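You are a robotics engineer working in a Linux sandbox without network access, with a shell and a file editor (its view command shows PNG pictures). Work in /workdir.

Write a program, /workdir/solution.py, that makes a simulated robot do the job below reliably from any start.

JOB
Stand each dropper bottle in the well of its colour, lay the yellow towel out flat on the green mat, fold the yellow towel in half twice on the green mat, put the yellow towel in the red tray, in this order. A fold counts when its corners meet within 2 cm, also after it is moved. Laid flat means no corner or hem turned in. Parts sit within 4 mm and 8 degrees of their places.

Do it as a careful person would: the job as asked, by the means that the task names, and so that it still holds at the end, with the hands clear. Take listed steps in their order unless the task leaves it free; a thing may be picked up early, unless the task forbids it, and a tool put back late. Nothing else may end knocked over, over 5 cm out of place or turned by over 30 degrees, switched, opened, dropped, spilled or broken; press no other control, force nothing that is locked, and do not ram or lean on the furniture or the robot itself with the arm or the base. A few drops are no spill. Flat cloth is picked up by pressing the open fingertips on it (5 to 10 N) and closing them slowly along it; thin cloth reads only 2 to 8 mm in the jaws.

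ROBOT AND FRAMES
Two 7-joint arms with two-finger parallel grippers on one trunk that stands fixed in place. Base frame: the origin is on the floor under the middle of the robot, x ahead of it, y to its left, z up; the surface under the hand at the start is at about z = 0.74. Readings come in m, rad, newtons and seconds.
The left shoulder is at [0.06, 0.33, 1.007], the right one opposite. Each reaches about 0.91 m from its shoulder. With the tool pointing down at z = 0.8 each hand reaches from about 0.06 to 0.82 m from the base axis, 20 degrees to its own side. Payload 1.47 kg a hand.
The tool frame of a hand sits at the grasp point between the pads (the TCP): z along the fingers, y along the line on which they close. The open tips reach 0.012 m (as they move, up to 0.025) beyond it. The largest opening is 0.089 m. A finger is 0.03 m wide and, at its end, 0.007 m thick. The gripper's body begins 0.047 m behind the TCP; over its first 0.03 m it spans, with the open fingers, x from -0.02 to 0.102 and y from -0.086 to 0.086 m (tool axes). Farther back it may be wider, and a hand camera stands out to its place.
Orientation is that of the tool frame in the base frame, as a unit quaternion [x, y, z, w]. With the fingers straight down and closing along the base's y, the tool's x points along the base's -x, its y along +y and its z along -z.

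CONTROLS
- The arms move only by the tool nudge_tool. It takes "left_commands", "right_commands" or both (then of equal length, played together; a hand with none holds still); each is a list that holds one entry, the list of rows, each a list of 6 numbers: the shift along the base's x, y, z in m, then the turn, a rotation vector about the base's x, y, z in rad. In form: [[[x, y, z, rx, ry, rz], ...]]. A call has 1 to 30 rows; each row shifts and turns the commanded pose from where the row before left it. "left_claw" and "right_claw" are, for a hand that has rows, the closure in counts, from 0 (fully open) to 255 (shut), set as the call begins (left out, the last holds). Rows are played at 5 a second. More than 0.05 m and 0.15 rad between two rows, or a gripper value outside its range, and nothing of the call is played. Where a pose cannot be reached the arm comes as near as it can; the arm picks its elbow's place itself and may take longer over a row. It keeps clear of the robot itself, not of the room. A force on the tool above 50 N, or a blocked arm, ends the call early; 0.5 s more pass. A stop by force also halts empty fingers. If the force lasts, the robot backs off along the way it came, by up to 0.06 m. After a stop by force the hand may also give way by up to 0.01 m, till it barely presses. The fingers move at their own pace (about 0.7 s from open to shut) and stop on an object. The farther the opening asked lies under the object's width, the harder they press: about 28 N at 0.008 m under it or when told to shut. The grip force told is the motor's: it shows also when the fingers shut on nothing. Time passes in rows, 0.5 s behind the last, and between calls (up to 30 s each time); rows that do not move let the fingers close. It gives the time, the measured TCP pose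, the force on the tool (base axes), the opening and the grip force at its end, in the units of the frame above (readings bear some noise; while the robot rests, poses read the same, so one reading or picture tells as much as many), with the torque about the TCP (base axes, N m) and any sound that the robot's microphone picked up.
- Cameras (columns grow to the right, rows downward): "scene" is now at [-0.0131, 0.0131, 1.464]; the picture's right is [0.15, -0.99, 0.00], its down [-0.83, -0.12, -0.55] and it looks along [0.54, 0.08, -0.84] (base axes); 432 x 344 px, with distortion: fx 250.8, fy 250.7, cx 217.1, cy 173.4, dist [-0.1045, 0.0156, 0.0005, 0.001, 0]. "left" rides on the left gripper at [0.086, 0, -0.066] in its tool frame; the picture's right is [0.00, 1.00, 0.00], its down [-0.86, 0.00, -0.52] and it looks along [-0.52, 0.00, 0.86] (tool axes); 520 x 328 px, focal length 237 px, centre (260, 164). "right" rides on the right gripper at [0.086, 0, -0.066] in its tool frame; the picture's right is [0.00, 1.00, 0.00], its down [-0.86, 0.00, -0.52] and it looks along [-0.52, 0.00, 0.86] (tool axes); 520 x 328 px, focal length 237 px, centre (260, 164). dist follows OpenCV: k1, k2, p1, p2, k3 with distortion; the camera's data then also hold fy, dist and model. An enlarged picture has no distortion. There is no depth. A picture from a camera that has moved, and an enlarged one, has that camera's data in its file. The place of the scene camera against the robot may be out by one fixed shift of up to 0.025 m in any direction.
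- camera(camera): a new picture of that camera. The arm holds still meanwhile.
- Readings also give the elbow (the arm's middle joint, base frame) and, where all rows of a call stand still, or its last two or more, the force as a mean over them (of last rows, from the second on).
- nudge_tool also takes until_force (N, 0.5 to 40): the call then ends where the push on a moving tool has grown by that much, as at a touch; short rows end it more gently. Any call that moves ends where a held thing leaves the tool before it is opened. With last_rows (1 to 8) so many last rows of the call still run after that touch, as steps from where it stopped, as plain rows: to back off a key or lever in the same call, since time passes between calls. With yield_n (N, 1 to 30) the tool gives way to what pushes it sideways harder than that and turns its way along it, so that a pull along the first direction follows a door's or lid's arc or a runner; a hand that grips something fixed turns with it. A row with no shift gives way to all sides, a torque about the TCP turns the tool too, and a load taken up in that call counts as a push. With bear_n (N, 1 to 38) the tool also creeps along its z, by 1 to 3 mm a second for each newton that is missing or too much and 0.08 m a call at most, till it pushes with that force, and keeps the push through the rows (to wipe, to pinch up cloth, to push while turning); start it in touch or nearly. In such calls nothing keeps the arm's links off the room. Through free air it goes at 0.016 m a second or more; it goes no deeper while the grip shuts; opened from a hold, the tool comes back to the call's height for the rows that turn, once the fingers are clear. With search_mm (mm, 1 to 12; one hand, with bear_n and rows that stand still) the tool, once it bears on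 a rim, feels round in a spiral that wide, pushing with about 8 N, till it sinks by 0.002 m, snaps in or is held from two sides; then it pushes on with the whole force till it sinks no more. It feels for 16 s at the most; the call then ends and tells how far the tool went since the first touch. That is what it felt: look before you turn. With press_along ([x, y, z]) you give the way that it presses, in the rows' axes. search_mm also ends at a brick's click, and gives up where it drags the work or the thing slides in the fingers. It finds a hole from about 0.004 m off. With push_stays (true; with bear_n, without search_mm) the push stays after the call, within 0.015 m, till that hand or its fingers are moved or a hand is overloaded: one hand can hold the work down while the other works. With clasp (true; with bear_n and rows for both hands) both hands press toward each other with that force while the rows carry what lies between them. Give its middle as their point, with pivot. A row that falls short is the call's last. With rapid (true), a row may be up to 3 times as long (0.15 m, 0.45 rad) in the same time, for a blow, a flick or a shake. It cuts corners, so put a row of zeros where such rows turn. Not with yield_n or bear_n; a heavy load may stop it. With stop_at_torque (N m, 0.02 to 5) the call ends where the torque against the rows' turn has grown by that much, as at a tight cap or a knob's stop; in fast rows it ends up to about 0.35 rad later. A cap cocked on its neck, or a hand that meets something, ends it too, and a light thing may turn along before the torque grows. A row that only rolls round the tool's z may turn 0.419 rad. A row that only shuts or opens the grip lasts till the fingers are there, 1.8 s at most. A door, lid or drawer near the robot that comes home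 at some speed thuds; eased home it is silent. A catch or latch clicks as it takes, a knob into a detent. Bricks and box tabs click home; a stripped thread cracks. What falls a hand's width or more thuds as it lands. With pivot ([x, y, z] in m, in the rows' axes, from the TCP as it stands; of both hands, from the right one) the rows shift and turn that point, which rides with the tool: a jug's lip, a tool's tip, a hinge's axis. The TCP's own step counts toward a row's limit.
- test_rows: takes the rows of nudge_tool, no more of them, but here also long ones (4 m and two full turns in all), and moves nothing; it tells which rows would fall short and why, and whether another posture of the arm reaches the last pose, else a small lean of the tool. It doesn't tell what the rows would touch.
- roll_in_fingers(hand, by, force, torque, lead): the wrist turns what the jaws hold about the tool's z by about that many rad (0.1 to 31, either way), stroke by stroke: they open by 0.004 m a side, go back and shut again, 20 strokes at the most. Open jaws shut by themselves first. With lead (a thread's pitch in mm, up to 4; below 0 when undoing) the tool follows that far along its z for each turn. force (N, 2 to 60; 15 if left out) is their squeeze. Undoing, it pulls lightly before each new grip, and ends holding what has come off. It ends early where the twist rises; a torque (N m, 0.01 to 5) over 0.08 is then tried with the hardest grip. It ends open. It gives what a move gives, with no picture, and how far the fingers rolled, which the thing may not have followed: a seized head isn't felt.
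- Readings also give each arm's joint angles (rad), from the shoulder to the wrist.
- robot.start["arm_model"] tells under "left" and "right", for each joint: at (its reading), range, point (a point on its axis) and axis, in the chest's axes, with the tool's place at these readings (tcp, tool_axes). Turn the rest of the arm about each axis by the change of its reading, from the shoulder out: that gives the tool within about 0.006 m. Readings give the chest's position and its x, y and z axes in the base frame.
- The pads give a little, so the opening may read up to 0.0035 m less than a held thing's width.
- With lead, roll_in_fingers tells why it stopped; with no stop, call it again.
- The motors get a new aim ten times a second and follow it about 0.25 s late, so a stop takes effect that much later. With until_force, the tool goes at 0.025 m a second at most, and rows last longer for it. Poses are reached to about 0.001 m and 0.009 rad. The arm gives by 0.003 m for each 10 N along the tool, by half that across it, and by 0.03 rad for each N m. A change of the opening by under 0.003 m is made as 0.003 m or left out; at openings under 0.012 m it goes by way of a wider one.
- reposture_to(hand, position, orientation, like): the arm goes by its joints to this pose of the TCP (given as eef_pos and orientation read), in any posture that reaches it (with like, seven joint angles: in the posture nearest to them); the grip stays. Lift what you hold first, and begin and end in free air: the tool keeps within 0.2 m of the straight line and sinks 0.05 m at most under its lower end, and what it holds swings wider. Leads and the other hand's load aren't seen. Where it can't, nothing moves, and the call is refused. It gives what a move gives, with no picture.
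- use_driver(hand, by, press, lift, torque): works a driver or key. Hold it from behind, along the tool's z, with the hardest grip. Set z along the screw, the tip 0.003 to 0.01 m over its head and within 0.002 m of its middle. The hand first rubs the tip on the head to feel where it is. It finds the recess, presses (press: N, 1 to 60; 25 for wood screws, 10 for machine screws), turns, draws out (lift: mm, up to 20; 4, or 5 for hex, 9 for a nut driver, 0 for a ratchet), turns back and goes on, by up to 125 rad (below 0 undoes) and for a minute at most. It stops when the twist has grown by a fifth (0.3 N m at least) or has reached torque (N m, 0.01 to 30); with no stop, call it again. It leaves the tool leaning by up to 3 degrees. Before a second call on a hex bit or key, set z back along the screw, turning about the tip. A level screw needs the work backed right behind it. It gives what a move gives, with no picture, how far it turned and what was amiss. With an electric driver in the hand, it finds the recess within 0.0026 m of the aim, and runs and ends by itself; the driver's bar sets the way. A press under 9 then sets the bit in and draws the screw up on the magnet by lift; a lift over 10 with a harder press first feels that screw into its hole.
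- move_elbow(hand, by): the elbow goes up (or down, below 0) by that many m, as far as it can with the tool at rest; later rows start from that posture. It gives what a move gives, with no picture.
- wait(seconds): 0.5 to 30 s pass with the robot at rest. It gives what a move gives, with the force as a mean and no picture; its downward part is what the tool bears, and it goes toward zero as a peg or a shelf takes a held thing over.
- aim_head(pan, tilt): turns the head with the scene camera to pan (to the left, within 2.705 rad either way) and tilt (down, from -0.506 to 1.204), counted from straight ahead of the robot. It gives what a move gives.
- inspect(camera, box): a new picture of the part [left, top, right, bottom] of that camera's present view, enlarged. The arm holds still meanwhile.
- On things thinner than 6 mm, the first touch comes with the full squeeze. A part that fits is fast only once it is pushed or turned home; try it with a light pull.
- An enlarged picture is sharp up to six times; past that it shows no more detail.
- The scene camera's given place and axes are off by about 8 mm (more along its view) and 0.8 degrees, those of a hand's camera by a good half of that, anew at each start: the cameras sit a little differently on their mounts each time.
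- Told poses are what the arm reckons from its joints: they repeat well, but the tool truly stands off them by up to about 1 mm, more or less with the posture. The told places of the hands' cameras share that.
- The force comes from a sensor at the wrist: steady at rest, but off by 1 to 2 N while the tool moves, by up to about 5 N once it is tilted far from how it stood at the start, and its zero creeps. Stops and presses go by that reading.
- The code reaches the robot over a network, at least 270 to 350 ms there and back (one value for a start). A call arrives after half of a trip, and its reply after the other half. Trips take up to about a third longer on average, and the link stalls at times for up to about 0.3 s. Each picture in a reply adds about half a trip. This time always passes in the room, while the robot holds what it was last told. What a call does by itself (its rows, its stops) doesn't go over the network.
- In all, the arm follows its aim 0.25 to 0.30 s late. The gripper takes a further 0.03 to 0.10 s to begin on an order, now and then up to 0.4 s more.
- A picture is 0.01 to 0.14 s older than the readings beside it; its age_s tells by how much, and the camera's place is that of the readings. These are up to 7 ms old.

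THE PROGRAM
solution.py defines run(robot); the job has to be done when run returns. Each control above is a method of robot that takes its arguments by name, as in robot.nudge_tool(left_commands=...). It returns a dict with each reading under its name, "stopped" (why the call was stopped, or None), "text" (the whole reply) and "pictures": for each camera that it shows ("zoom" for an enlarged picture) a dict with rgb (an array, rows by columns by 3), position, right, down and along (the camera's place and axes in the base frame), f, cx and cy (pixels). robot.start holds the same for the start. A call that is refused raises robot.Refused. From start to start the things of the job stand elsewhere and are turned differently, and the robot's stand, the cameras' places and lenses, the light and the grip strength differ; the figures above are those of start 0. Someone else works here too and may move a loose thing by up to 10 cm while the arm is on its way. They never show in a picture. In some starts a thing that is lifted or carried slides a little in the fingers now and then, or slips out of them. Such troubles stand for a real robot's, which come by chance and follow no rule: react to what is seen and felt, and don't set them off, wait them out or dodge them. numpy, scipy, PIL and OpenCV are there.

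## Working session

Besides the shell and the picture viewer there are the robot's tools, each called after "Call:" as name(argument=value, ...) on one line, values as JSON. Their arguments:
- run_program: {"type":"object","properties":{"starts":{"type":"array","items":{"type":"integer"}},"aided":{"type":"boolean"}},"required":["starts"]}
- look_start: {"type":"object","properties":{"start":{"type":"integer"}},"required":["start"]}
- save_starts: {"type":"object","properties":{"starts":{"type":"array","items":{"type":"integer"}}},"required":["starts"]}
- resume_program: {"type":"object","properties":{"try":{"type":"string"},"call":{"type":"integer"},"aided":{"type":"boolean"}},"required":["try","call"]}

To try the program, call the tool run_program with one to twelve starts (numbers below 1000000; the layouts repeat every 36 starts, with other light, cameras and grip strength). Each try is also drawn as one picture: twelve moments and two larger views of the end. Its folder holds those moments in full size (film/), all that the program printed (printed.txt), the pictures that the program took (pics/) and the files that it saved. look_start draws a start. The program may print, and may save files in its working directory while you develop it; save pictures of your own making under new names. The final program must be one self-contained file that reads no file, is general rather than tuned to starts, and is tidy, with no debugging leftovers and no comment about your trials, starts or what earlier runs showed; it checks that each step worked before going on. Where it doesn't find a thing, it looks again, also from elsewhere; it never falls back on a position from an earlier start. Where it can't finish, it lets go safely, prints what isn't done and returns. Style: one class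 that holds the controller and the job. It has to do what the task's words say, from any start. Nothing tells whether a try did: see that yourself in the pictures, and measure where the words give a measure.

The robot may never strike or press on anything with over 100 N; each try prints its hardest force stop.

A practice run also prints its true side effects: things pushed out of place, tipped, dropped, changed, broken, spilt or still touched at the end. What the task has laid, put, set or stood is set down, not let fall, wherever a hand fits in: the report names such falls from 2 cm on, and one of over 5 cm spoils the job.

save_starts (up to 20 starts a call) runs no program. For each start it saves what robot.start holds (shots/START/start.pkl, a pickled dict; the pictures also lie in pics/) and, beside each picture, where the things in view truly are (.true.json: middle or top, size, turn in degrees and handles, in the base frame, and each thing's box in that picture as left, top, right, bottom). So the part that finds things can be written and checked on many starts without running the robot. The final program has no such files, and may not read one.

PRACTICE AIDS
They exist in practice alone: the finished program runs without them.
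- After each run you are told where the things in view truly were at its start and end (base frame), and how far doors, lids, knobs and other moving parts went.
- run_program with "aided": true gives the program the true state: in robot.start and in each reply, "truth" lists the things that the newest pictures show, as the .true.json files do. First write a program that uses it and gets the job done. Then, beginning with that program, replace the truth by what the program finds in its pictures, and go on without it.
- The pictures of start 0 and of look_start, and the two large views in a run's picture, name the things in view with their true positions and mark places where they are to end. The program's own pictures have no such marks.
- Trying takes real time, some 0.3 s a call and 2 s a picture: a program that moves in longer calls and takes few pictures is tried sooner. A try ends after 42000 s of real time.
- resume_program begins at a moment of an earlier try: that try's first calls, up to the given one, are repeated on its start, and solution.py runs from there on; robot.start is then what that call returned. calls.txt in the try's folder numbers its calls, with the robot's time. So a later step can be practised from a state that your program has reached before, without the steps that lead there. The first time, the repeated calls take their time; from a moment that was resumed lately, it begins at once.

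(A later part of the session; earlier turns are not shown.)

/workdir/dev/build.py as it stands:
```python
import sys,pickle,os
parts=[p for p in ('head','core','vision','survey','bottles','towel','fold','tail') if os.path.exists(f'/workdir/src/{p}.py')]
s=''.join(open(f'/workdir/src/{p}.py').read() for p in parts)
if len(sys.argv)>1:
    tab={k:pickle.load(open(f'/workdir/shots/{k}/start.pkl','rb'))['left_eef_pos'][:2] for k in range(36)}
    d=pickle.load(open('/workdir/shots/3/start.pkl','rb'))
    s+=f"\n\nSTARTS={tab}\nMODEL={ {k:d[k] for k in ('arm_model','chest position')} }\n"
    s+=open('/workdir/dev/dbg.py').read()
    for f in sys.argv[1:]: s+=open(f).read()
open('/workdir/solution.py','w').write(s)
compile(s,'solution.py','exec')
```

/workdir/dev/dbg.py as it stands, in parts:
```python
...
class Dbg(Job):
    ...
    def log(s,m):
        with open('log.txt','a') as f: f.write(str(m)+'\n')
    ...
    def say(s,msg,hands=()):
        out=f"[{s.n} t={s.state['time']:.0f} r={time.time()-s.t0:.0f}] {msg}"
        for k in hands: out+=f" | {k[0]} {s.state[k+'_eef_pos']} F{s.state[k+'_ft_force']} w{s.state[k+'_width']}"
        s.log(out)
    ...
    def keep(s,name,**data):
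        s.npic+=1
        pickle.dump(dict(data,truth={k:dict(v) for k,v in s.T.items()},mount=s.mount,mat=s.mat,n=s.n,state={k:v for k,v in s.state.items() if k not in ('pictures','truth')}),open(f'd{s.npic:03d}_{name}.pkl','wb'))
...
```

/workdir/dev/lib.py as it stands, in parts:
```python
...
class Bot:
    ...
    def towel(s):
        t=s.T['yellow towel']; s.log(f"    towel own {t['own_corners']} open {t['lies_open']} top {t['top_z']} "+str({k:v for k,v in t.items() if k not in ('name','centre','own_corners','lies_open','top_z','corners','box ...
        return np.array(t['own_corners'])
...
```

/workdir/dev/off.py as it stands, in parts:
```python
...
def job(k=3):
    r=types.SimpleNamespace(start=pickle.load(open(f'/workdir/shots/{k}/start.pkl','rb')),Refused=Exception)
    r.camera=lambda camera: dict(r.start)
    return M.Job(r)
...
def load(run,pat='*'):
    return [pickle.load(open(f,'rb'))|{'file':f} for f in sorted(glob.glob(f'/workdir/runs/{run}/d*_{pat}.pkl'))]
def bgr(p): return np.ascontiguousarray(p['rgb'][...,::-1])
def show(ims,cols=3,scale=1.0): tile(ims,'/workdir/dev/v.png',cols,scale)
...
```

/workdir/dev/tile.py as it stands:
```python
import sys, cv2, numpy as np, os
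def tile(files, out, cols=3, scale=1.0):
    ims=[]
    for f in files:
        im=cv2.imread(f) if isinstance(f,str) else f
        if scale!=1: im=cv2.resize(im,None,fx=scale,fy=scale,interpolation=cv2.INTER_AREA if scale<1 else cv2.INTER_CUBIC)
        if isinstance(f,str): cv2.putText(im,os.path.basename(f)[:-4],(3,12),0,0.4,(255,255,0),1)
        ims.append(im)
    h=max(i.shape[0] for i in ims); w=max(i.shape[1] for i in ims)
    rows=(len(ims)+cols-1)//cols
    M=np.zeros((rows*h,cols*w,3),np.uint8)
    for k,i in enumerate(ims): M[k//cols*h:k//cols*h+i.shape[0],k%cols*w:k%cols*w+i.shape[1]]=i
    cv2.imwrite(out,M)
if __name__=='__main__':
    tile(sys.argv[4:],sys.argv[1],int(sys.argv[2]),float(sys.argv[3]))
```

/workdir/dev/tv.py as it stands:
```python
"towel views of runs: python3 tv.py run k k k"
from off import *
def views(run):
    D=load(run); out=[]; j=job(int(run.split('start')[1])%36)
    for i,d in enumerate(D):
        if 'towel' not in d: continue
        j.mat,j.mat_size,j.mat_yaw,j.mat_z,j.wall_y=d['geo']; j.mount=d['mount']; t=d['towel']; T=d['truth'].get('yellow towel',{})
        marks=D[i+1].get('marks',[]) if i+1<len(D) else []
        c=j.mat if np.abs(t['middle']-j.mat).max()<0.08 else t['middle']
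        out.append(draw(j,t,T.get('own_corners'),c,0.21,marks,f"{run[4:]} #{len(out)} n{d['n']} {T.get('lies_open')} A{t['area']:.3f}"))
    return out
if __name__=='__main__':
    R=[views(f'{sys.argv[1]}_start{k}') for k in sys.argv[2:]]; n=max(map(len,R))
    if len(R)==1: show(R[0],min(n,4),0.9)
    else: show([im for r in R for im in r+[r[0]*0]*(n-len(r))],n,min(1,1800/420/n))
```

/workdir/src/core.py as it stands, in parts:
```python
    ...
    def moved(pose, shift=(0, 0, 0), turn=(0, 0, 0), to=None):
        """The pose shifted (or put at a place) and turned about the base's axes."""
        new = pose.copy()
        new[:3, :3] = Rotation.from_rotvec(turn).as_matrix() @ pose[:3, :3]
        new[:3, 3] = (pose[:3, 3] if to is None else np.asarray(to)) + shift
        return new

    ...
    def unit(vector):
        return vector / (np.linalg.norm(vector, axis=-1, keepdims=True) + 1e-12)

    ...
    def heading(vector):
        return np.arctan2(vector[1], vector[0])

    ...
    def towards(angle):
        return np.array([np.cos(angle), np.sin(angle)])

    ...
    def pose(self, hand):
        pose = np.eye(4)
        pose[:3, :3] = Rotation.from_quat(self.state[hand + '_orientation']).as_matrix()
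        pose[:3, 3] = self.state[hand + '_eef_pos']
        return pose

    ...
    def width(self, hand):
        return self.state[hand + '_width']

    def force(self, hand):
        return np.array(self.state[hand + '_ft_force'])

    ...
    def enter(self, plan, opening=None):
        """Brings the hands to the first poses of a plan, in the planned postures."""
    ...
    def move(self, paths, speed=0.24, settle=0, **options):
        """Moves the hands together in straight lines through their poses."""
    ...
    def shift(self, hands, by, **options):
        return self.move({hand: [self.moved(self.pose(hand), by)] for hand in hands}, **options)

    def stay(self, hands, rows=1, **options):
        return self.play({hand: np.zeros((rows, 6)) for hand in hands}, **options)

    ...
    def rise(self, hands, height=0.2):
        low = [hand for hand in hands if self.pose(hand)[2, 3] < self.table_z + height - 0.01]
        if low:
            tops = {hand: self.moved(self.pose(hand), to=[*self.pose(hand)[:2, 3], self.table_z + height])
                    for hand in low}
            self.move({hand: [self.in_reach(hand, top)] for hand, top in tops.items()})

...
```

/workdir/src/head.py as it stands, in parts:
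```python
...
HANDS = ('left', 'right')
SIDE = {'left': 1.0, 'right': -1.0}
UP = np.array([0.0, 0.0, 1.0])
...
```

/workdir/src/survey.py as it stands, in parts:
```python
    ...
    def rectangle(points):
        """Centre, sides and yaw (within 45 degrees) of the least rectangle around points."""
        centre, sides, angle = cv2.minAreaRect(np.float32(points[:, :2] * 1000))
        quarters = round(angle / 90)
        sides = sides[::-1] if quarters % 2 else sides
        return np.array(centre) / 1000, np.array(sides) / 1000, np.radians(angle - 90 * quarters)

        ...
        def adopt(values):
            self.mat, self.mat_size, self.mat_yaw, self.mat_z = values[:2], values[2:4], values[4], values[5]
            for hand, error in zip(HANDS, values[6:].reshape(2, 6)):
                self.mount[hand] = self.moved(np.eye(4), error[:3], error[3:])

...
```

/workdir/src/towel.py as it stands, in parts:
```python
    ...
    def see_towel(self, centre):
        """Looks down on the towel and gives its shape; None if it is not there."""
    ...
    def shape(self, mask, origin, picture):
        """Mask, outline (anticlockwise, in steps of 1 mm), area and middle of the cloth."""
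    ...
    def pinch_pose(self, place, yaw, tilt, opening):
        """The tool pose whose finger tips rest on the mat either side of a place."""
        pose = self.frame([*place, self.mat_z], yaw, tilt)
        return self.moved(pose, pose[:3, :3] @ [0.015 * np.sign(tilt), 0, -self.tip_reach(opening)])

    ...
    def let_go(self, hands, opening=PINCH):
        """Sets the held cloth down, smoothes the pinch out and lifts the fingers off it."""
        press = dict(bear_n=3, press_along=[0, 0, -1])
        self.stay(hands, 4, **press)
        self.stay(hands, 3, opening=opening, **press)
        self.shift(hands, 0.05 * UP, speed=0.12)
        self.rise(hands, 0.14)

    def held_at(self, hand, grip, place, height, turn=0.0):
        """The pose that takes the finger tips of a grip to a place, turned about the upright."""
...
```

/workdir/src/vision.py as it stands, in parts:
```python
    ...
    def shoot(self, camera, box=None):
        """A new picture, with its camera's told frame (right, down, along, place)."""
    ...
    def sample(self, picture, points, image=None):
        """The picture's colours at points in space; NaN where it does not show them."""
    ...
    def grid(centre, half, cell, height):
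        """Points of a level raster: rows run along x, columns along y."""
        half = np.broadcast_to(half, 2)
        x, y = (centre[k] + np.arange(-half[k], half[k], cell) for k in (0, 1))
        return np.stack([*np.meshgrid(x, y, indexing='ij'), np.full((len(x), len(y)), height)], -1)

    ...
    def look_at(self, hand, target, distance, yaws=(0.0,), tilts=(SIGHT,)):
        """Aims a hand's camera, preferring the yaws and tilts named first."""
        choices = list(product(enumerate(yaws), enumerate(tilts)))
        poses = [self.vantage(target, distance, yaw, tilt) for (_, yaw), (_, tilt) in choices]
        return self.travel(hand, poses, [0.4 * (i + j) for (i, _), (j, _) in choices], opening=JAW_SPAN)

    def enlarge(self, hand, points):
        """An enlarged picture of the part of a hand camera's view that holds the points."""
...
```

View /workdir/dev/v.png

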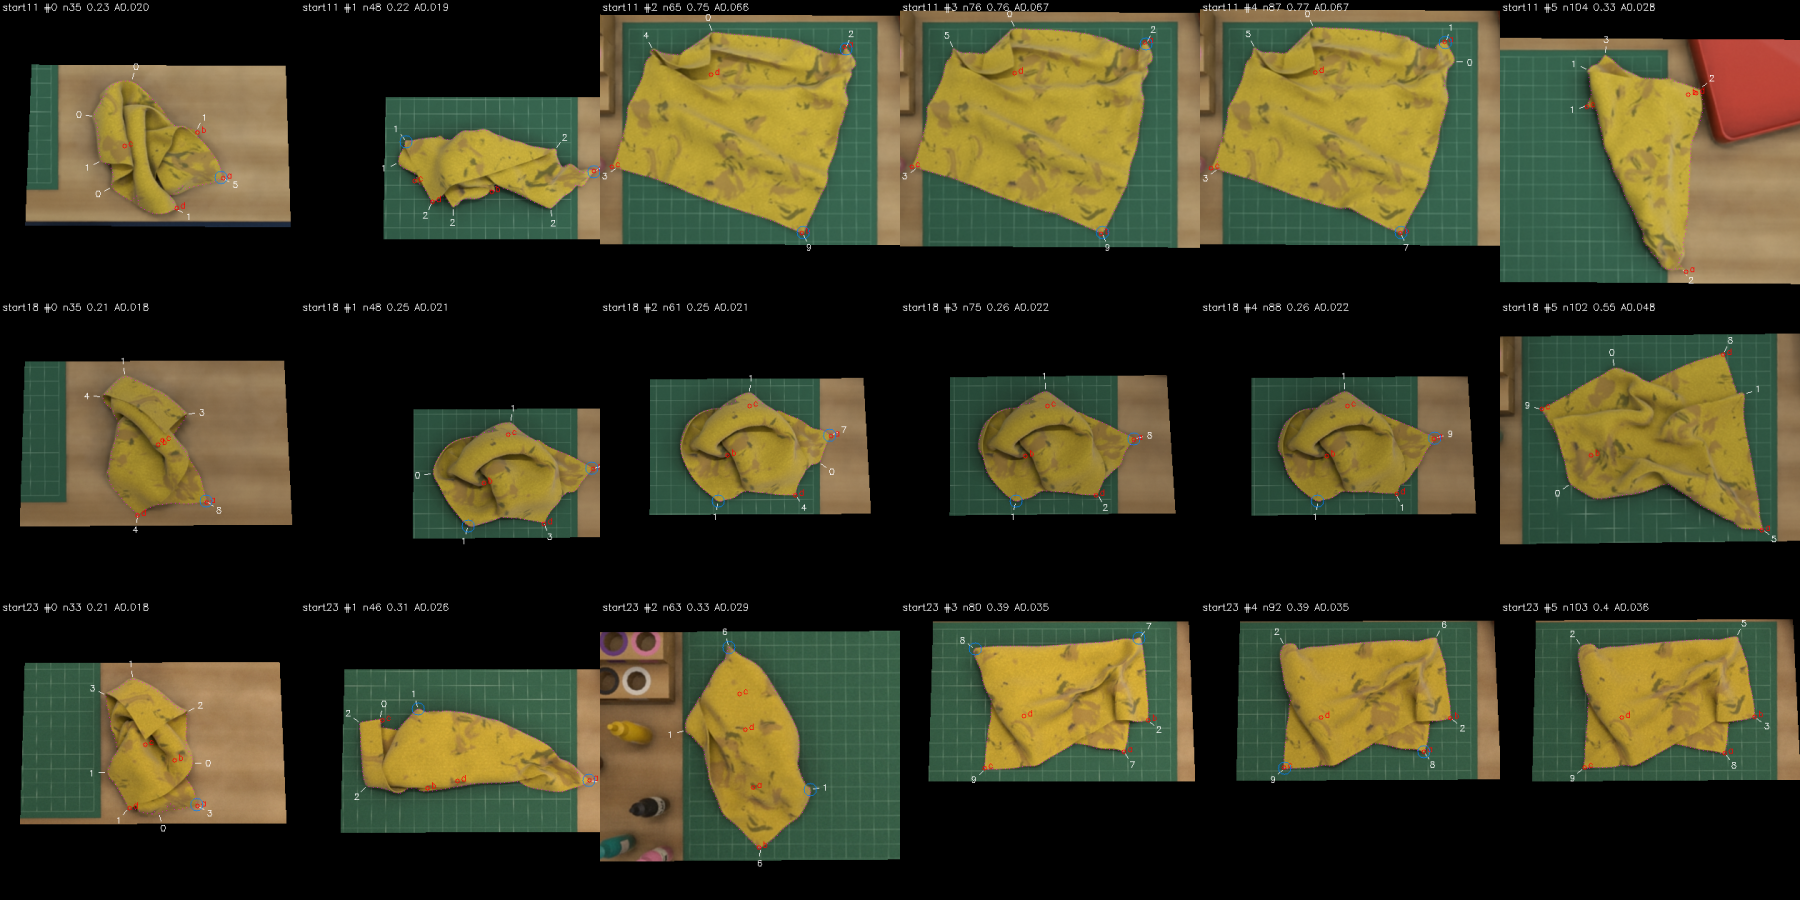

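```bash
cd /workdir; cat >> dev/dbg.py <<'E'
def _adopt(s,geo,mount):
    s.mat,s.mat_size,s.mat_yaw,s.mat_z,s.wall_y=[np.array(g) if isinstance(g,list) else g for g in geo]; s.mount={h:np.array(m) for h,m in mount.items()}; m=s.mat; s.table_z=s.mat_z-0.002
    s.boxes=[(np.array([m[0]-0.22,m[1]+0.185,0.7]),np.array([m[0]+0.19,m[1]+0.45,0.83]))]
Dbg.adopt=_adopt
E
cat > dev/geo.py <<'E'
from off import *
d=[d for d in load(sys.argv[1]) if 'geo' in d][-1]
open('/workdir/dev/g.py','w').write(f"GEO={[np.asarray(g).tolist() for g in d['geo']]},{ {h:m.tolist() for h,m in d['mount'].items()} }\n")
E
cat > dev/x3.py <<'E'
class X(Dbg):
    def quad(s,t):
        c,sz,yaw=s.rectangle(t['outline']); out={}
        for sx,sy in product((-1,1),(-1,1)):
            d=sx*s.towards(yaw)+sy*s.towards(yaw+np.pi/2); out[sx,sy]=(t['outline'][np.argmax(t['outline']@d)],s.heading(-d))
        return out
    def go(s):
        s.adopt(*GEO)
        tests=[('across',.045,.034,1,7),('across',.03,.027,5,7),('along',.035,.012,1,7),('across',.04,.03,5,10),('along',.045,.014,5,7),('across',.055,.04,1,10)]
        for kind,w,d,steps,F in tests:
            t=s.see_towel(s.mat); Q=s.quad(t)
            for sx in (-1,1):
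                ch={}
                for h in HANDS:
                    p,inw=Q[sx,int(SIDE[h])]
                    c=p+s.towards(inw)*(d if kind=='across' else d+w/2+.0035); yaw=inw+(0 if kind=='across' else np.pi/2)
                    P=[s.pinch_pose(c,yaw+f,0,w) for f in (0,np.pi)]; ch[h]=([[s.moved(p,0.06*UP),p] for p in P],[0,0])
                plan=s.plan(ch)
                if not plan: continue
                s.enter(plan,w); s.move({h:[s.moved(plan[h]['path'][1],0.008*UP)] for h in plan})
                press=dict(bear_n=F,press_along=[0,0,-1]); s.stay(plan,5,**press); F0=[s.force(h)[2] for h in HANDS]
                for o in np.linspace(w,0.008,steps+1)[1:-1]: s.stay(plan,1,opening=o,**press)
                s.stay(plan,3,opening=0,**press); W=[s.width(h) for h in HANDS]
                P0={h:s.pose(h) for h in HANDS}
                ok=s.move({h:[s.moved(P0[h],[-sx*0.015,0,0.04])] for h in HANDS},speed=0.1)
                s.log(f'TEST {kind} w{w} d{d} steps{steps} F{F} row{sx}: F0 {F0} W {W} lifted {[s.width(h) for h in HANDS]} {ok}')
                for h in HANDS: s.keep('grip',pic=s.enlarge(h,s.grid(s.pose(h)[:3,3],0.025,0.0249,s.pose(h)[2,3]-0.025)))
                s.move({h:[s.moved(P0[h],[0,0,0.003])] for h in HANDS},speed=0.1)
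                s.let_go(HANDS,w)
        s.see_towel(s.mat)
E
cd dev; python3 geo.py 008_start6; cd ..; python3 dev/build.py dev/g.py dev/x3.py; tail -2 runs/008_start6/calls.txt | cut -c1-200; cd dev; cat > t.py <<'E'
from off import *
D=load('008_start3','hand'); j=job(3); ims=[]
for d in D:
    j.mount=d['mount']; j.state=d['state']; p=j.pose('left')
    # plane through the left tool axis, facing the right camera
    u,v=np.meshgrid(np.arange(-0.11,0.11,0.0005),np.arange(-0.16,0.04,0.0005)); pts=p[:3,3]+u[...,None]*np.array([1,0,0])+v[...,None]*p[:3,2]
    im=np.clip(np.nan_to_num(j.sample(d['pic'],pts))[...,::-1]*1.5,0,255).astype(np.uint8).copy()
    for k in range(0,440,40): cv2.line(im,(k+20,0),(k+20,399),(0,160,0) if k!=200 else (0,0,255),1); cv2.line(im,(0,k),(439,k),(0,160,0) if k!=320 else (0,0,255),1)
    ims.append(im)
show([ims[i] for i in (0,3,4,5)],4)
E
python3 t.py
```

```text
102 227.7 s camera
103 228.2 s inspect
```

View /workdir/dev/v.png

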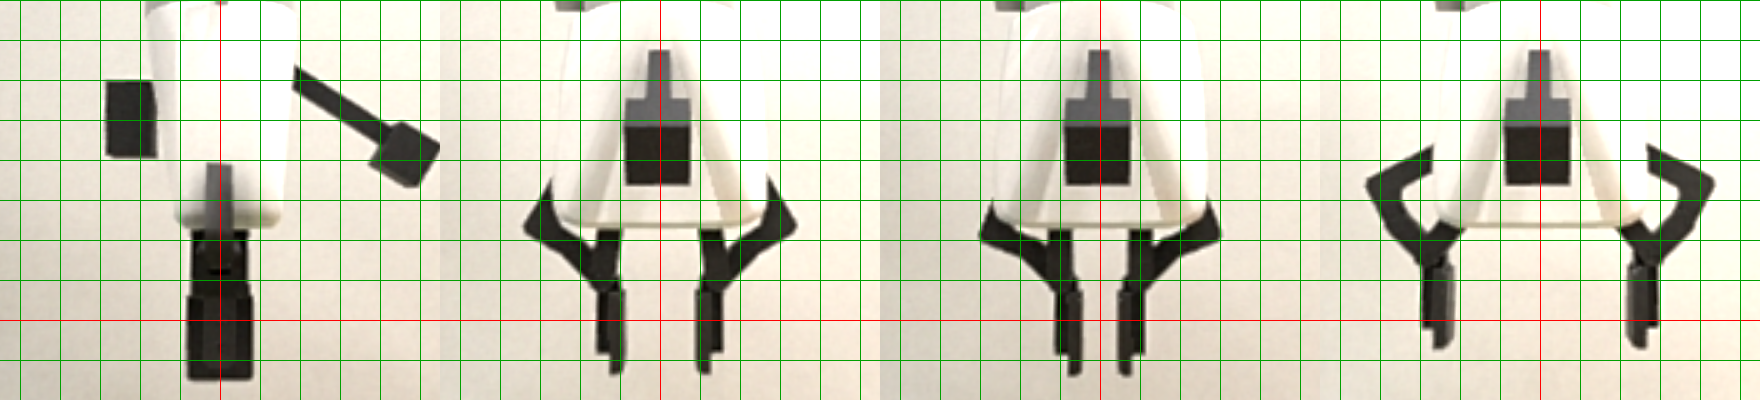

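Call:
resume_program(try="008_start6", call=103, aided=true)

```text
start 6: the program ran to its end; ended at 450 s after 125 calls; force stops 0; side effects: none; picture: runs/009_start6/film.png
truly, at the start (base frame, m): red dropper bottle middle [0.424, 0.382, 0.778], turned -132.0 degrees; orange dropper bottle middle [0.581, 0.364, 0.778], turned -59.0 degrees; yellow dropper bottle middle [0.522, 0.394, 0.778], turned 161.0 degrees; green dropper bottle middle [0.426, 0.328, 0.778], turned -48.0 degrees; teal dropper bottle middle [0.497, 0.45, 0.778], turned -10.0 degrees; blue dropper bottle middle [0.484, 0.503, 0.778], turned -91.0 degrees; purple dropper bottle middle [0.451, 0.444, 0.778], turned 84.0 degrees; pink dropper bottle middle [0.58, 0.492, 0.778], turned -22.0 degrees; brown dropper bottle middle [0.482, 0.345, 0.778], turned 154.0 degrees; black dropper bottle middle [0.416, 0.275, 0.778], turned 25.0 degrees; white dropper bottle middle [0.531, 0.507, 0.778], turned 52.0 degrees; yellow towel middle [0.515, -0.177, 0.758], its own corners [[0.456, -0.272, 0.741], [0.517, -0.233, 0.741], [0.519, -0.157, 0.769], [0.452, -0.13, 0.759]], 20% lying open; green mat top [0.61, 0.125, 0.742], turned -90.0 degrees; red tray top [0.812, -0.208, 0.744], turned -84.0 degrees
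truly, at the end (base frame, m): red dropper bottle middle [0.424, 0.382, 0.778], turned -132.0 degrees; orange dropper bottle middle [0.581, 0.364, 0.778], turned -59.0 degrees; yellow dropper bottle middle [0.522, 0.394, 0.778], turned 161.0 degrees; green dropper bottle middle [0.426, 0.328, 0.778], turned -48.0 degrees; teal dropper bottle middle [0.497, 0.45, 0.778], turned -10.0 degrees; blue dropper bottle middle [0.484, 0.503, 0.778], turned -91.0 degrees; purple dropper bottle middle [0.451, 0.444, 0.778], turned 84.0 degrees; pink dropper bottle middle [0.58, 0.492, 0.778], turned -22.0 degrees; brown dropper bottle middle [0.482, 0.345, 0.778], turned 154.0 degrees; black dropper bottle middle [0.416, 0.275, 0.778], turned 25.0 degrees; white dropper bottle middle [0.531, 0.507, 0.778], turned 52.0 degrees; yellow towel middle [0.608, 0.114, 0.745], its own corners [[0.723, 0.281, 0.743], [0.747, -0.01, 0.744], [0.481, -0.039, 0.754], [0.463, 0.212, 0.767]], 86% lying open; green mat top [0.61, 0.125, 0.742], turned -90.0 degrees; red tray top [0.812, -0.208, 0.744], turned -84.0 degrees
```

```bash
cd /workdir/dev
grep "TEST\|nudge\|FAIL" ../runs/009_start6/log.txt | sed 's/np.float64//g' | cut -c1-170; python3 - <<'E'
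from tv import *
D=load('009_start6','grip'); show([bgr(d['pic']) for d in D],4,0.7)
E
```

```text
TEST across w0.045 d0.034 steps1 F7 row-1: F0 [(7.8), (6.9)] W [0.0, 0.0024] lifted [0.0, 0.0024] True
   plan FAILED [('left', 2), ('right', 2)] best {'left': [0.1, 0.3], 'right': []}
TEST across w0.03 d0.027 steps5 F7 row-1: F0 [(8.1), (9.3)] W [0.0, 0.0027] lifted [0.0, 0.0027] True
   plan FAILED [('left', 2), ('right', 2)] best {'left': [0.3, 0.5], 'right': []}
TEST along w0.035 d0.012 steps1 F7 row-1: F0 [(8.0), (6.8)] W [0.002, 0.0] lifted [0.002, 0.0] True
   plan FAILED [('left', 2), ('right', 2)] best {'left': [0.5, 0.7], 'right': []}
   (73 nudge_tool) stopped in row 3 (left hand): the held thing left the tool; the commanded pose is now the measured one
TEST across w0.04 d0.03 steps5 F10 row-1: F0 [(9.7), (11.1)] W [0.0041, 0.0037] lifted [0.0, 0.0031] False
   plan FAILED [('left', 2), ('right', 2)] best {'left': [0.6, 0.7], 'right': []}
TEST along w0.045 d0.014 steps5 F7 row-1: F0 [(6.3), (7.2)] W [0.0024, 0.0031] lifted [0.0024, 0.0031] True
   plan FAILED [('left', 2), ('right', 2)] best {'left': [0.2, 0.4], 'right': []}
TEST across w0.055 d0.04 steps1 F10 row-1: F0 [(10.0), (11.1)] W [0.0105, 0.0027] lifted [0.0105, 0.0027] True
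   plan FAILED [('left', 2), ('right', 2)] best {'left': [0.3, 0.4], 'right': []}
```

View /workdir/dev/v.png

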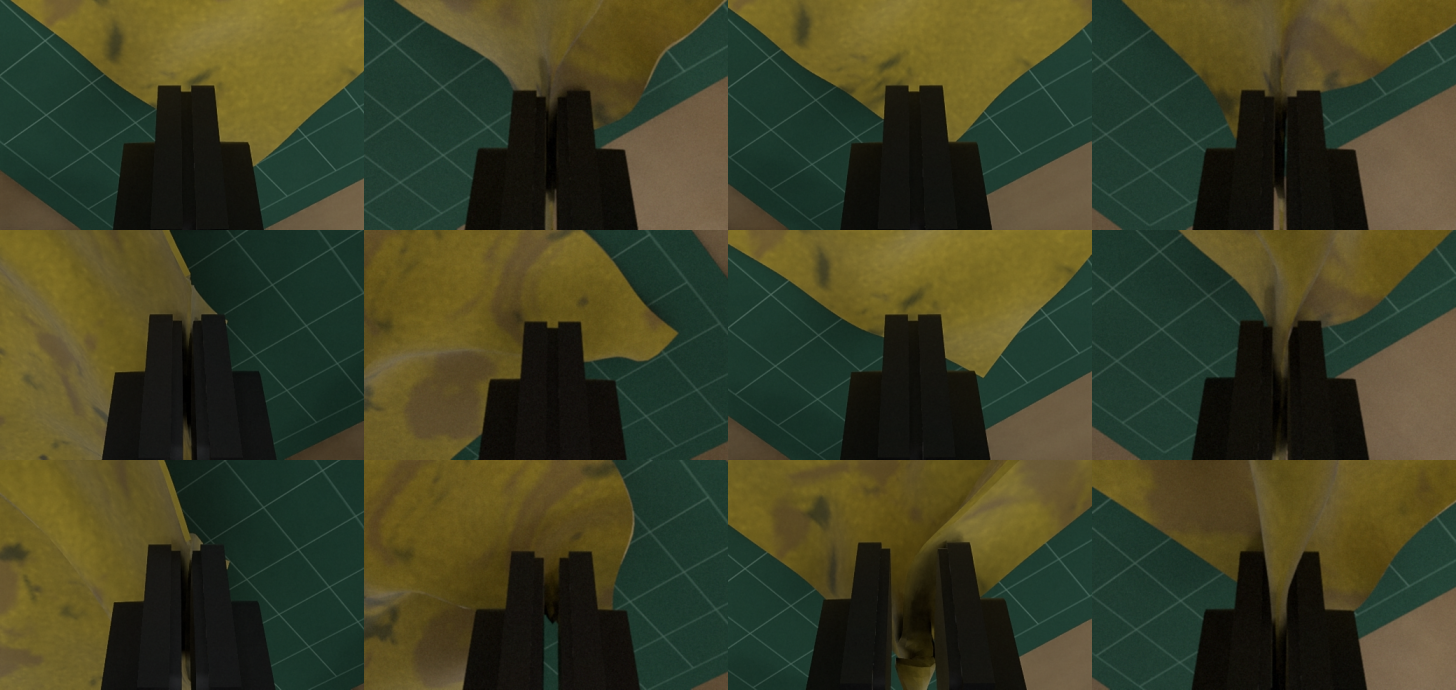

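```bash
cd /workdir; cat > dev/x3.py <<'E'
class X(Dbg):
    def quad(s,t):
        c,sz,yaw=s.rectangle(t['outline']); out={}
        for sx,sy in product((-1,1),(-1,1)):
            d=sx*s.towards(yaw)+sy*s.towards(yaw+np.pi/2); out[sx,sy]=t['outline'][np.argmax(t['outline']@d)]
        return out
    def go(s):
        s.adopt(*GEO)
        tests=[(-1,'x',.03,7,0,0),(1,'y',.03,7,0.3,0),(-1,'y',.03,7,0,0.08),(-1,'x',.024,9,0,0.06),(1,'y',.04,9,0.3,0),(-1,'x',.035,9,0,0)]
        for n,(sx,kind,w,F,tilt,off) in enumerate(tests):
            t=s.see_towel(s.mat); Q=s.quad(t); ch={}
            for h in HANDS:
                sy=int(SIDE[h]); p=Q[sx,sy]; ex=s.unit(Q[-sx,sy]-p); ey=s.unit(Q[sx,-sy]-p)
                u,v=(ex,ey) if kind=='x' else (ey,ex)
                c=p+u*(w/2+0.009)+v*(0.013+off); yaw=s.heading(u)+np.pi/2
                P=[s.pinch_pose(c,yaw+f,tilt*np.sign(np.cos(yaw+f)),w) for f in (0,np.pi)]; ch[h]=([[s.moved(p,0.06*UP),p] for p in P],[0,0])
            plan=s.plan(ch)
            if not plan: continue
            s.enter(plan,w); s.move({h:[s.moved(plan[h]['path'][1],0.008*UP)] for h in plan})
            T0={h:np.array(s.state[h+'_ft_torque']) for h in HANDS}
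            press=dict(bear_n=F,press_along=[0,0,-1]); s.stay(plan,5,**press); F0=[float(s.force(h)[2]) for h in HANDS]
            TQ=[((np.array(s.state[h+'_ft_torque'])-T0[h])@s.pose(h)[:3,:3]).round(2).tolist() for h in HANDS]
            s.stay(plan,3,opening=0,**press); W=[s.width(h) for h in HANDS]
            P0={h:s.pose(h) for h in HANDS}
            ok=s.move({h:[s.moved(P0[h],[-sx*0.015,0,0.04])] for h in HANDS},speed=0.1)
            s.log(f'TEST {tests[n]}: F0 {F0} TQ {TQ} W {W} lifted {[s.width(h) for h in HANDS]} {ok}')
            for h in HANDS: s.keep('grip',pic=s.shoot(h))
            if n==len(tests)-1:
                G={h:s.moved(P0[h],turn=-UP*(s.heading(Q[-1,1]-Q[-1,-1])-np.pi/2)) for h in HANDS}
                s.move({h:[s.held_at(h,G[h],s.mat+[0.0,SIDE[h]*0.12],0.2),s.held_at(h,G[h],s.mat+[0.15,SIDE[h]*0.12],0.3)] for h in HANDS})
                s.move({h:[s.moved(s.pose(h),[0,SIDE[h]*0.03,0])] for h in HANDS},speed=0.025,until_force=3); s.watch('taut')
                a=(s.pose('left')[1,3]-s.pose('right')[1,3])/2-0.003
                s.keep('grip',pic=s.shoot('scene'))
                s.move({h:[s.held_at(h,G[h],s.mat+[x,SIDE[h]*a],z) for x,z in ((-0.06,0.06),(-0.135,0.02),(-0.13,0.004))] for h in HANDS},speed=0.2)
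                for h in HANDS: s.keep('grip',pic=s.shoot(h))
            else: s.move({h:[s.moved(P0[h],[sx*0.004,0,0.02]),s.moved(P0[h],[0,0,0.003])] for h in HANDS},speed=0.1)
            s.let_go(HANDS,w)
        s.see_towel(s.mat)
E
python3 dev/build.py dev/g.py dev/x3.py
```

```text
(no output)
```

Call:
resume_program(try="008_start6", call=103, aided=true)

```text
start 6: the program ran to its end; ended at 384 s after 91 calls; force stops 0; side effects: none; picture: runs/010_start6/film.png
truly, at the start (base frame, m): red dropper bottle middle [0.424, 0.382, 0.778], turned -132.0 degrees; orange dropper bottle middle [0.581, 0.364, 0.778], turned -59.0 degrees; yellow dropper bottle middle [0.522, 0.394, 0.778], turned 161.0 degrees; green dropper bottle middle [0.426, 0.328, 0.778], turned -48.0 degrees; teal dropper bottle middle [0.497, 0.45, 0.778], turned -10.0 degrees; blue dropper bottle middle [0.484, 0.503, 0.778], turned -91.0 degrees; purple dropper bottle middle [0.451, 0.444, 0.778], turned 84.0 degrees; pink dropper bottle middle [0.58, 0.492, 0.778], turned -22.0 degrees; brown dropper bottle middle [0.482, 0.345, 0.778], turned 154.0 degrees; black dropper bottle middle [0.416, 0.275, 0.778], turned 25.0 degrees; white dropper bottle middle [0.531, 0.507, 0.778], turned 52.0 degrees; yellow towel middle [0.515, -0.177, 0.758], its own corners [[0.456, -0.272, 0.741], [0.517, -0.233, 0.741], [0.519, -0.157, 0.769], [0.452, -0.13, 0.759]], 20% lying open; green mat top [0.61, 0.125, 0.742], turned -90.0 degrees; red tray top [0.812, -0.208, 0.744], turned -84.0 degrees
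truly, at the end (base frame, m): red dropper bottle middle [0.424, 0.382, 0.778], turned -132.0 degrees; orange dropper bottle middle [0.581, 0.364, 0.778], turned -59.0 degrees; yellow dropper bottle middle [0.522, 0.394, 0.778], turned 161.0 degrees; green dropper bottle middle [0.426, 0.328, 0.778], turned -48.0 degrees; teal dropper bottle middle [0.497, 0.45, 0.778], turned -10.0 degrees; blue dropper bottle middle [0.484, 0.503, 0.778], turned -91.0 degrees; purple dropper bottle middle [0.451, 0.444, 0.778], turned 84.0 degrees; pink dropper bottle middle [0.58, 0.492, 0.778], turned -22.0 degrees; brown dropper bottle middle [0.482, 0.345, 0.778], turned 154.0 degrees; black dropper bottle middle [0.416, 0.275, 0.778], turned 25.0 degrees; white dropper bottle middle [0.531, 0.507, 0.778], turned 52.0 degrees; yellow towel middle [0.582, 0.137, 0.746], its own corners [[0.723, 0.287, 0.743], [0.699, -0.005, 0.748], [0.451, 0.0, 0.748], [0.463, 0.255, 0.743]], 88% lying open; green mat top [0.61, 0.125, 0.742], turned -90.0 degrees; red tray top [0.812, -0.208, 0.744], turned -84.0 degrees
```

```bash
cd /workdir/dev; grep "TEST\|nudge\|FAIL\|taut" ../runs/010_start6/log.txt | cut -c1-200; python3 - <<'E'
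from tv import *
D=load('010_start6','grip'); V=views('010_start6'); tile([bgr(d['pic']) for d in D],'m0.png',5,0.62); tile(V,'m1.png',4,0.96)
tile([cv2.imread('m0.png'),cv2.imread('m1.png')],'v.png',1,1)
E
```

```text
TEST (-1, 'x', 0.03, 7, 0, 0): F0 [7.1, 7.3] TQ [[-0.06, -0.06, 0.02], [-0.08, 0.01, -0.0]] W [0.002, 0.0] lifted [0.002, 0.0] True
   plan FAILED [('left', 2), ('right', 2)] best {'left': [102.9, 103.0], 'right': [0.2, 0.3]}
TEST (-1, 'y', 0.03, 7, 0, 0.08): F0 [8.7, 7.8] TQ [[0.04, -0.09, -0.01], [-0.12, -0.1, 0.02]] W [0.0, 0.0041] lifted [0.0, 0.0024] True
   plan FAILED [('left', 2), ('right', 2)] best {'left': [0.1, 0.2], 'right': [0.1, 0.1]}
TEST (1, 'y', 0.04, 9, 0.3, 0): F0 [8.8, 7.8] TQ [[0.18, -0.14, -0.0], [-0.2, -0.1, -0.01]] W [0.0037, 0.0024] lifted [0.0037, 0.0024] True
TEST (-1, 'x', 0.035, 9, 0, 0): F0 [10.2, 10.2] TQ [[-0.16, -0.05, 0.01], [-0.18, 0.05, -0.03]] W [0.0024, 0.0031] lifted [0.0024, 0.0031] True
[77 t=364 r=790] taut | l [0.7519, 0.252, 1.0655] F[-0.6, -1.4, 0.3] w0.0024 | r [0.7455, -0.0065, 1.0664] F[1.4, 2.2, -0.7] w0.0027
```

View /workdir/dev/v.png

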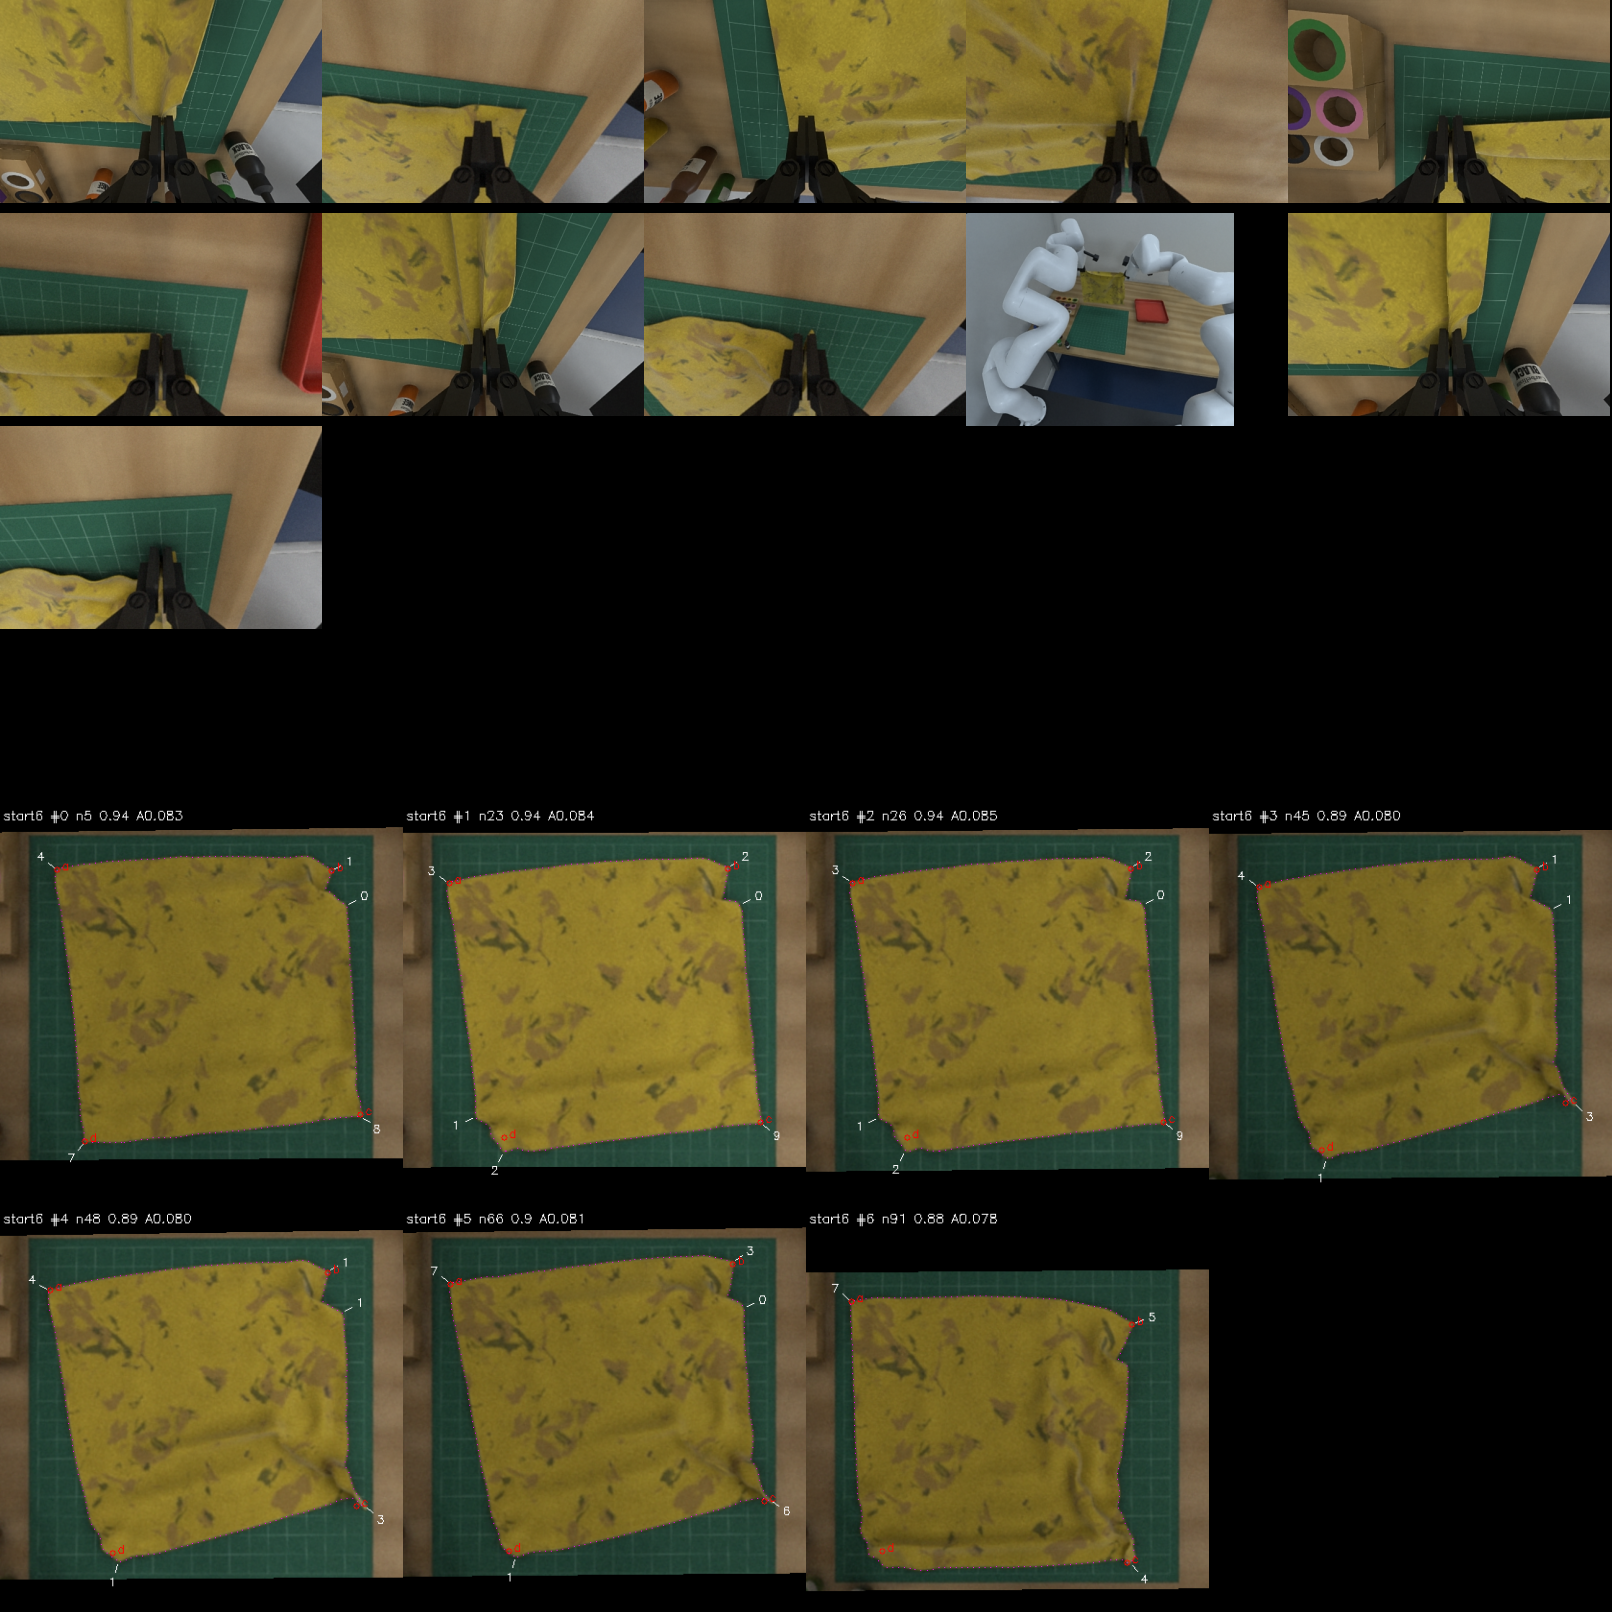

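```bash
cd /workdir
cat > dev/x3.py <<'E'
class X(Dbg):
    def quad(s,t):
        c,sz,yaw=s.rectangle(t['outline']); out={}
        for sx,sy in product((-1,1),(-1,1)):
            d=sx*s.towards(yaw)+sy*s.towards(yaw+np.pi/2); out[sx,sy]=t['outline'][np.argmax(t['outline']@d)]
        return out
    def stroke(s,spec,F=6,w=0.0,speed=0.03):
        ch={}
        for h,(p,q) in spec.items():
            yaw=s.heading(q-p)+np.pi/2 if np.linalg.norm(q-p)>1e-4 else 0; paths=[]; costs=[]
            for f,t in product((0,np.pi,np.pi/2,-np.pi/2),(0,0.25,-0.25,0.45,-0.45)):
                a,b=s.pinch_pose(p,yaw+f,t,w),s.pinch_pose(q,yaw+f,t,w); paths.append([s.moved(a,0.06*UP),a,b]); costs.append(3*abs(t)+0.4*(abs(f)==np.pi/2))
            ch[h]=(paths,costs)
        plan=s.plan(ch)
        if not plan: return
        s.enter(plan,w); s.move({h:[s.moved(plan[h]['path'][1],0.006*UP)] for h in plan})
        press=dict(bear_n=F,press_along=[0,0,-1]); s.stay(plan,4,**press)
        s.move({h:[s.moved(s.pose(h),[*(q-p),0])] for h,(p,q) in spec.items()},speed=speed,**press); s.say('stroked',HANDS)
        s.shift(HANDS,0.05*UP,speed=0.12); s.rise(HANDS,0.14)
    def close(s,p):
        if s.look_at('right',[*p,s.mat_z],0.2,(0,0.5,-0.5),(0.7,0.9,0.5)): s.keep('grip',pic=s.enlarge('right',s.grid(p,0.05,0.0499,s.mat_z)))
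    def go(s):
        s.adopt(*GEO)
        t=s.see_towel(s.mat); Q=s.quad(t); s.close(Q[1,-1]); u=s.unit(Q[1,-1]-Q[-1,1])
        # 1 diagonal pull of corner b
        s.stroke({'left':(Q[-1,1]+u*.05,)*2,'right':(Q[1,-1]-u*.014,Q[1,-1]+u*.02)})
        t=s.see_towel(s.mat); Q=s.quad(t); s.close(Q[1,-1]); e=s.unit(Q[1,-1]-Q[-1,-1]); f=s.unit(Q[1,-1]-Q[1,1])
        # 2 pull along the right hem
        s.stroke({'left':(Q[-1,-1]+e*.03-f*.02,)*2,'right':(Q[1,-1]-e*.01-f*.012,Q[1,-1]+e*.02-f*.012)})
        t=s.see_towel(s.mat); Q=s.quad(t); s.close(Q[1,-1])
        # 3 clean pinches across, w=.045 F=10 at the near corners, lay again
        for kind,w,F in (('x',0.04,9),):
            ch={}
            for h in HANDS:
                sy=int(SIDE[h]); p=Q[-1,sy]; u=s.unit(Q[1,sy]-p); v=s.unit(Q[-1,-sy]-p)
                c=p+u*(w/2+0.022)+v*0.018; yaw=s.heading(u)+np.pi/2
                P=[s.pinch_pose(c,yaw+f,0,w) for f in (0,np.pi)]; ch[h]=([[s.moved(p,0.06*UP),p] for p in P],[0,0])
            plan=s.plan(ch); s.enter(plan,w); s.move({h:[s.moved(plan[h]['path'][1],0.008*UP)] for h in plan})
            press=dict(bear_n=F,press_along=[0,0,-1]); s.stay(plan,5,**press); s.stay(plan,3,opening=0,**press); s.watch('pinched')
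            G={h:s.moved(s.pose(h),turn=-UP*(s.heading(Q[-1,1]-Q[-1,-1])-np.pi/2)) for h in HANDS}
            s.move({h:[s.held_at(h,G[h],s.mat+[-0.03,SIDE[h]*0.115],0.2),s.held_at(h,G[h],s.mat+[0.14,SIDE[h]*0.115],0.27)] for h in HANDS})
            s.move({h:[s.moved(s.pose(h),[0,SIDE[h]*0.03,0])] for h in HANDS},speed=0.025,until_force=3); s.watch('taut')
            a=(s.pose('left')[1,3]-s.pose('right')[1,3])/2-0.002
            s.keep('grip',pic=s.shoot('scene',[110,50,250,160]))
            s.move({h:[s.held_at(h,G[h],s.mat+[x,SIDE[h]*a],z) for x,z in ((-0.05,0.07),(-0.135,0.03),(-0.105,0.004))] for h in HANDS},speed=0.2)
            for h in HANDS: s.keep('grip',pic=s.shoot(h))
            press=dict(bear_n=6,press_along=[0,0,-1]); s.stay(HANDS,4,**press); s.stay(HANDS,3,opening=w+0.015,**press); s.shift(HANDS,0.05*UP,speed=0.12); s.rise(HANDS,0.14)
        t=s.see_towel(s.mat); Q=s.quad(t); s.close(Q[-1,-1]); s.close(Q[-1,1])
E
python3 dev/build.py dev/g.py dev/x3.py
cat > dev/gv.py <<'E'
from tv import *
r=sys.argv[1]; D=load(r,'grip'); V=views(r); ims=[cv2.resize(bgr(d['pic']),(420,int(420*d['pic']['rgb'].shape[0]/d['pic']['rgb'].shape[1])),interpolation=cv2.INTER_AREA)[:265] for d in D]
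tile(V,'m1.png',4,1); out=[cv2.imread('m1.png')]
if ims: tile(ims,'m0.png',4,1); out.append(cv2.imread('m0.png'))
cv2.imwrite('v.png',np.vstack(out))
E
```

```text
(no output)
```

Call:
resume_program(try="008_start6", call=103, aided=true)

```text
start 6: the program ran to its end; ended at 335 s after 60 calls; force stops 0; side effects: none; picture: runs/011_start6/film.png
truly, at the start (base frame, m): red dropper bottle middle [0.424, 0.382, 0.778], turned -132.0 degrees; orange dropper bottle middle [0.581, 0.364, 0.778], turned -59.0 degrees; yellow dropper bottle middle [0.522, 0.394, 0.778], turned 161.0 degrees; green dropper bottle middle [0.426, 0.328, 0.778], turned -48.0 degrees; teal dropper bottle middle [0.497, 0.45, 0.778], turned -10.0 degrees; blue dropper bottle middle [0.484, 0.503, 0.778], turned -91.0 degrees; purple dropper bottle middle [0.451, 0.444, 0.778], turned 84.0 degrees; pink dropper bottle middle [0.58, 0.492, 0.778], turned -22.0 degrees; brown dropper bottle middle [0.482, 0.345, 0.778], turned 154.0 degrees; black dropper bottle middle [0.416, 0.275, 0.778], turned 25.0 degrees; white dropper bottle middle [0.531, 0.507, 0.778], turned 52.0 degrees; yellow towel middle [0.515, -0.177, 0.758], its own corners [[0.456, -0.272, 0.741], [0.517, -0.233, 0.741], [0.519, -0.157, 0.769], [0.452, -0.13, 0.759]], 20% lying open; green mat top [0.61, 0.125, 0.742], turned -90.0 degrees; red tray top [0.812, -0.208, 0.744], turned -84.0 degrees
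truly, at the end (base frame, m): red dropper bottle middle [0.424, 0.382, 0.778], turned -132.0 degrees; orange dropper bottle middle [0.581, 0.364, 0.778], turned -59.0 degrees; yellow dropper bottle middle [0.522, 0.394, 0.778], turned 161.0 degrees; green dropper bottle middle [0.426, 0.328, 0.778], turned -48.0 degrees; teal dropper bottle middle [0.497, 0.45, 0.778], turned -10.0 degrees; blue dropper bottle middle [0.484, 0.503, 0.778], turned -91.0 degrees; purple dropper bottle middle [0.451, 0.444, 0.778], turned 84.0 degrees; pink dropper bottle middle [0.58, 0.492, 0.778], turned -22.0 degrees; brown dropper bottle middle [0.482, 0.345, 0.778], turned 154.0 degrees; black dropper bottle middle [0.416, 0.275, 0.778], turned 25.0 degrees; white dropper bottle middle [0.531, 0.507, 0.778], turned 52.0 degrees; yellow towel middle [0.576, 0.128, 0.744], its own corners [[0.714, 0.274, 0.743], [0.713, -0.021, 0.746], [0.454, -0.018, 0.746], [0.462, 0.276, 0.743]], 87% lying open; green mat top [0.61, 0.125, 0.742], turned -90.0 degrees; bottle stand middle [0.73, 0.4, 0.767], turned -90.0 degrees
```

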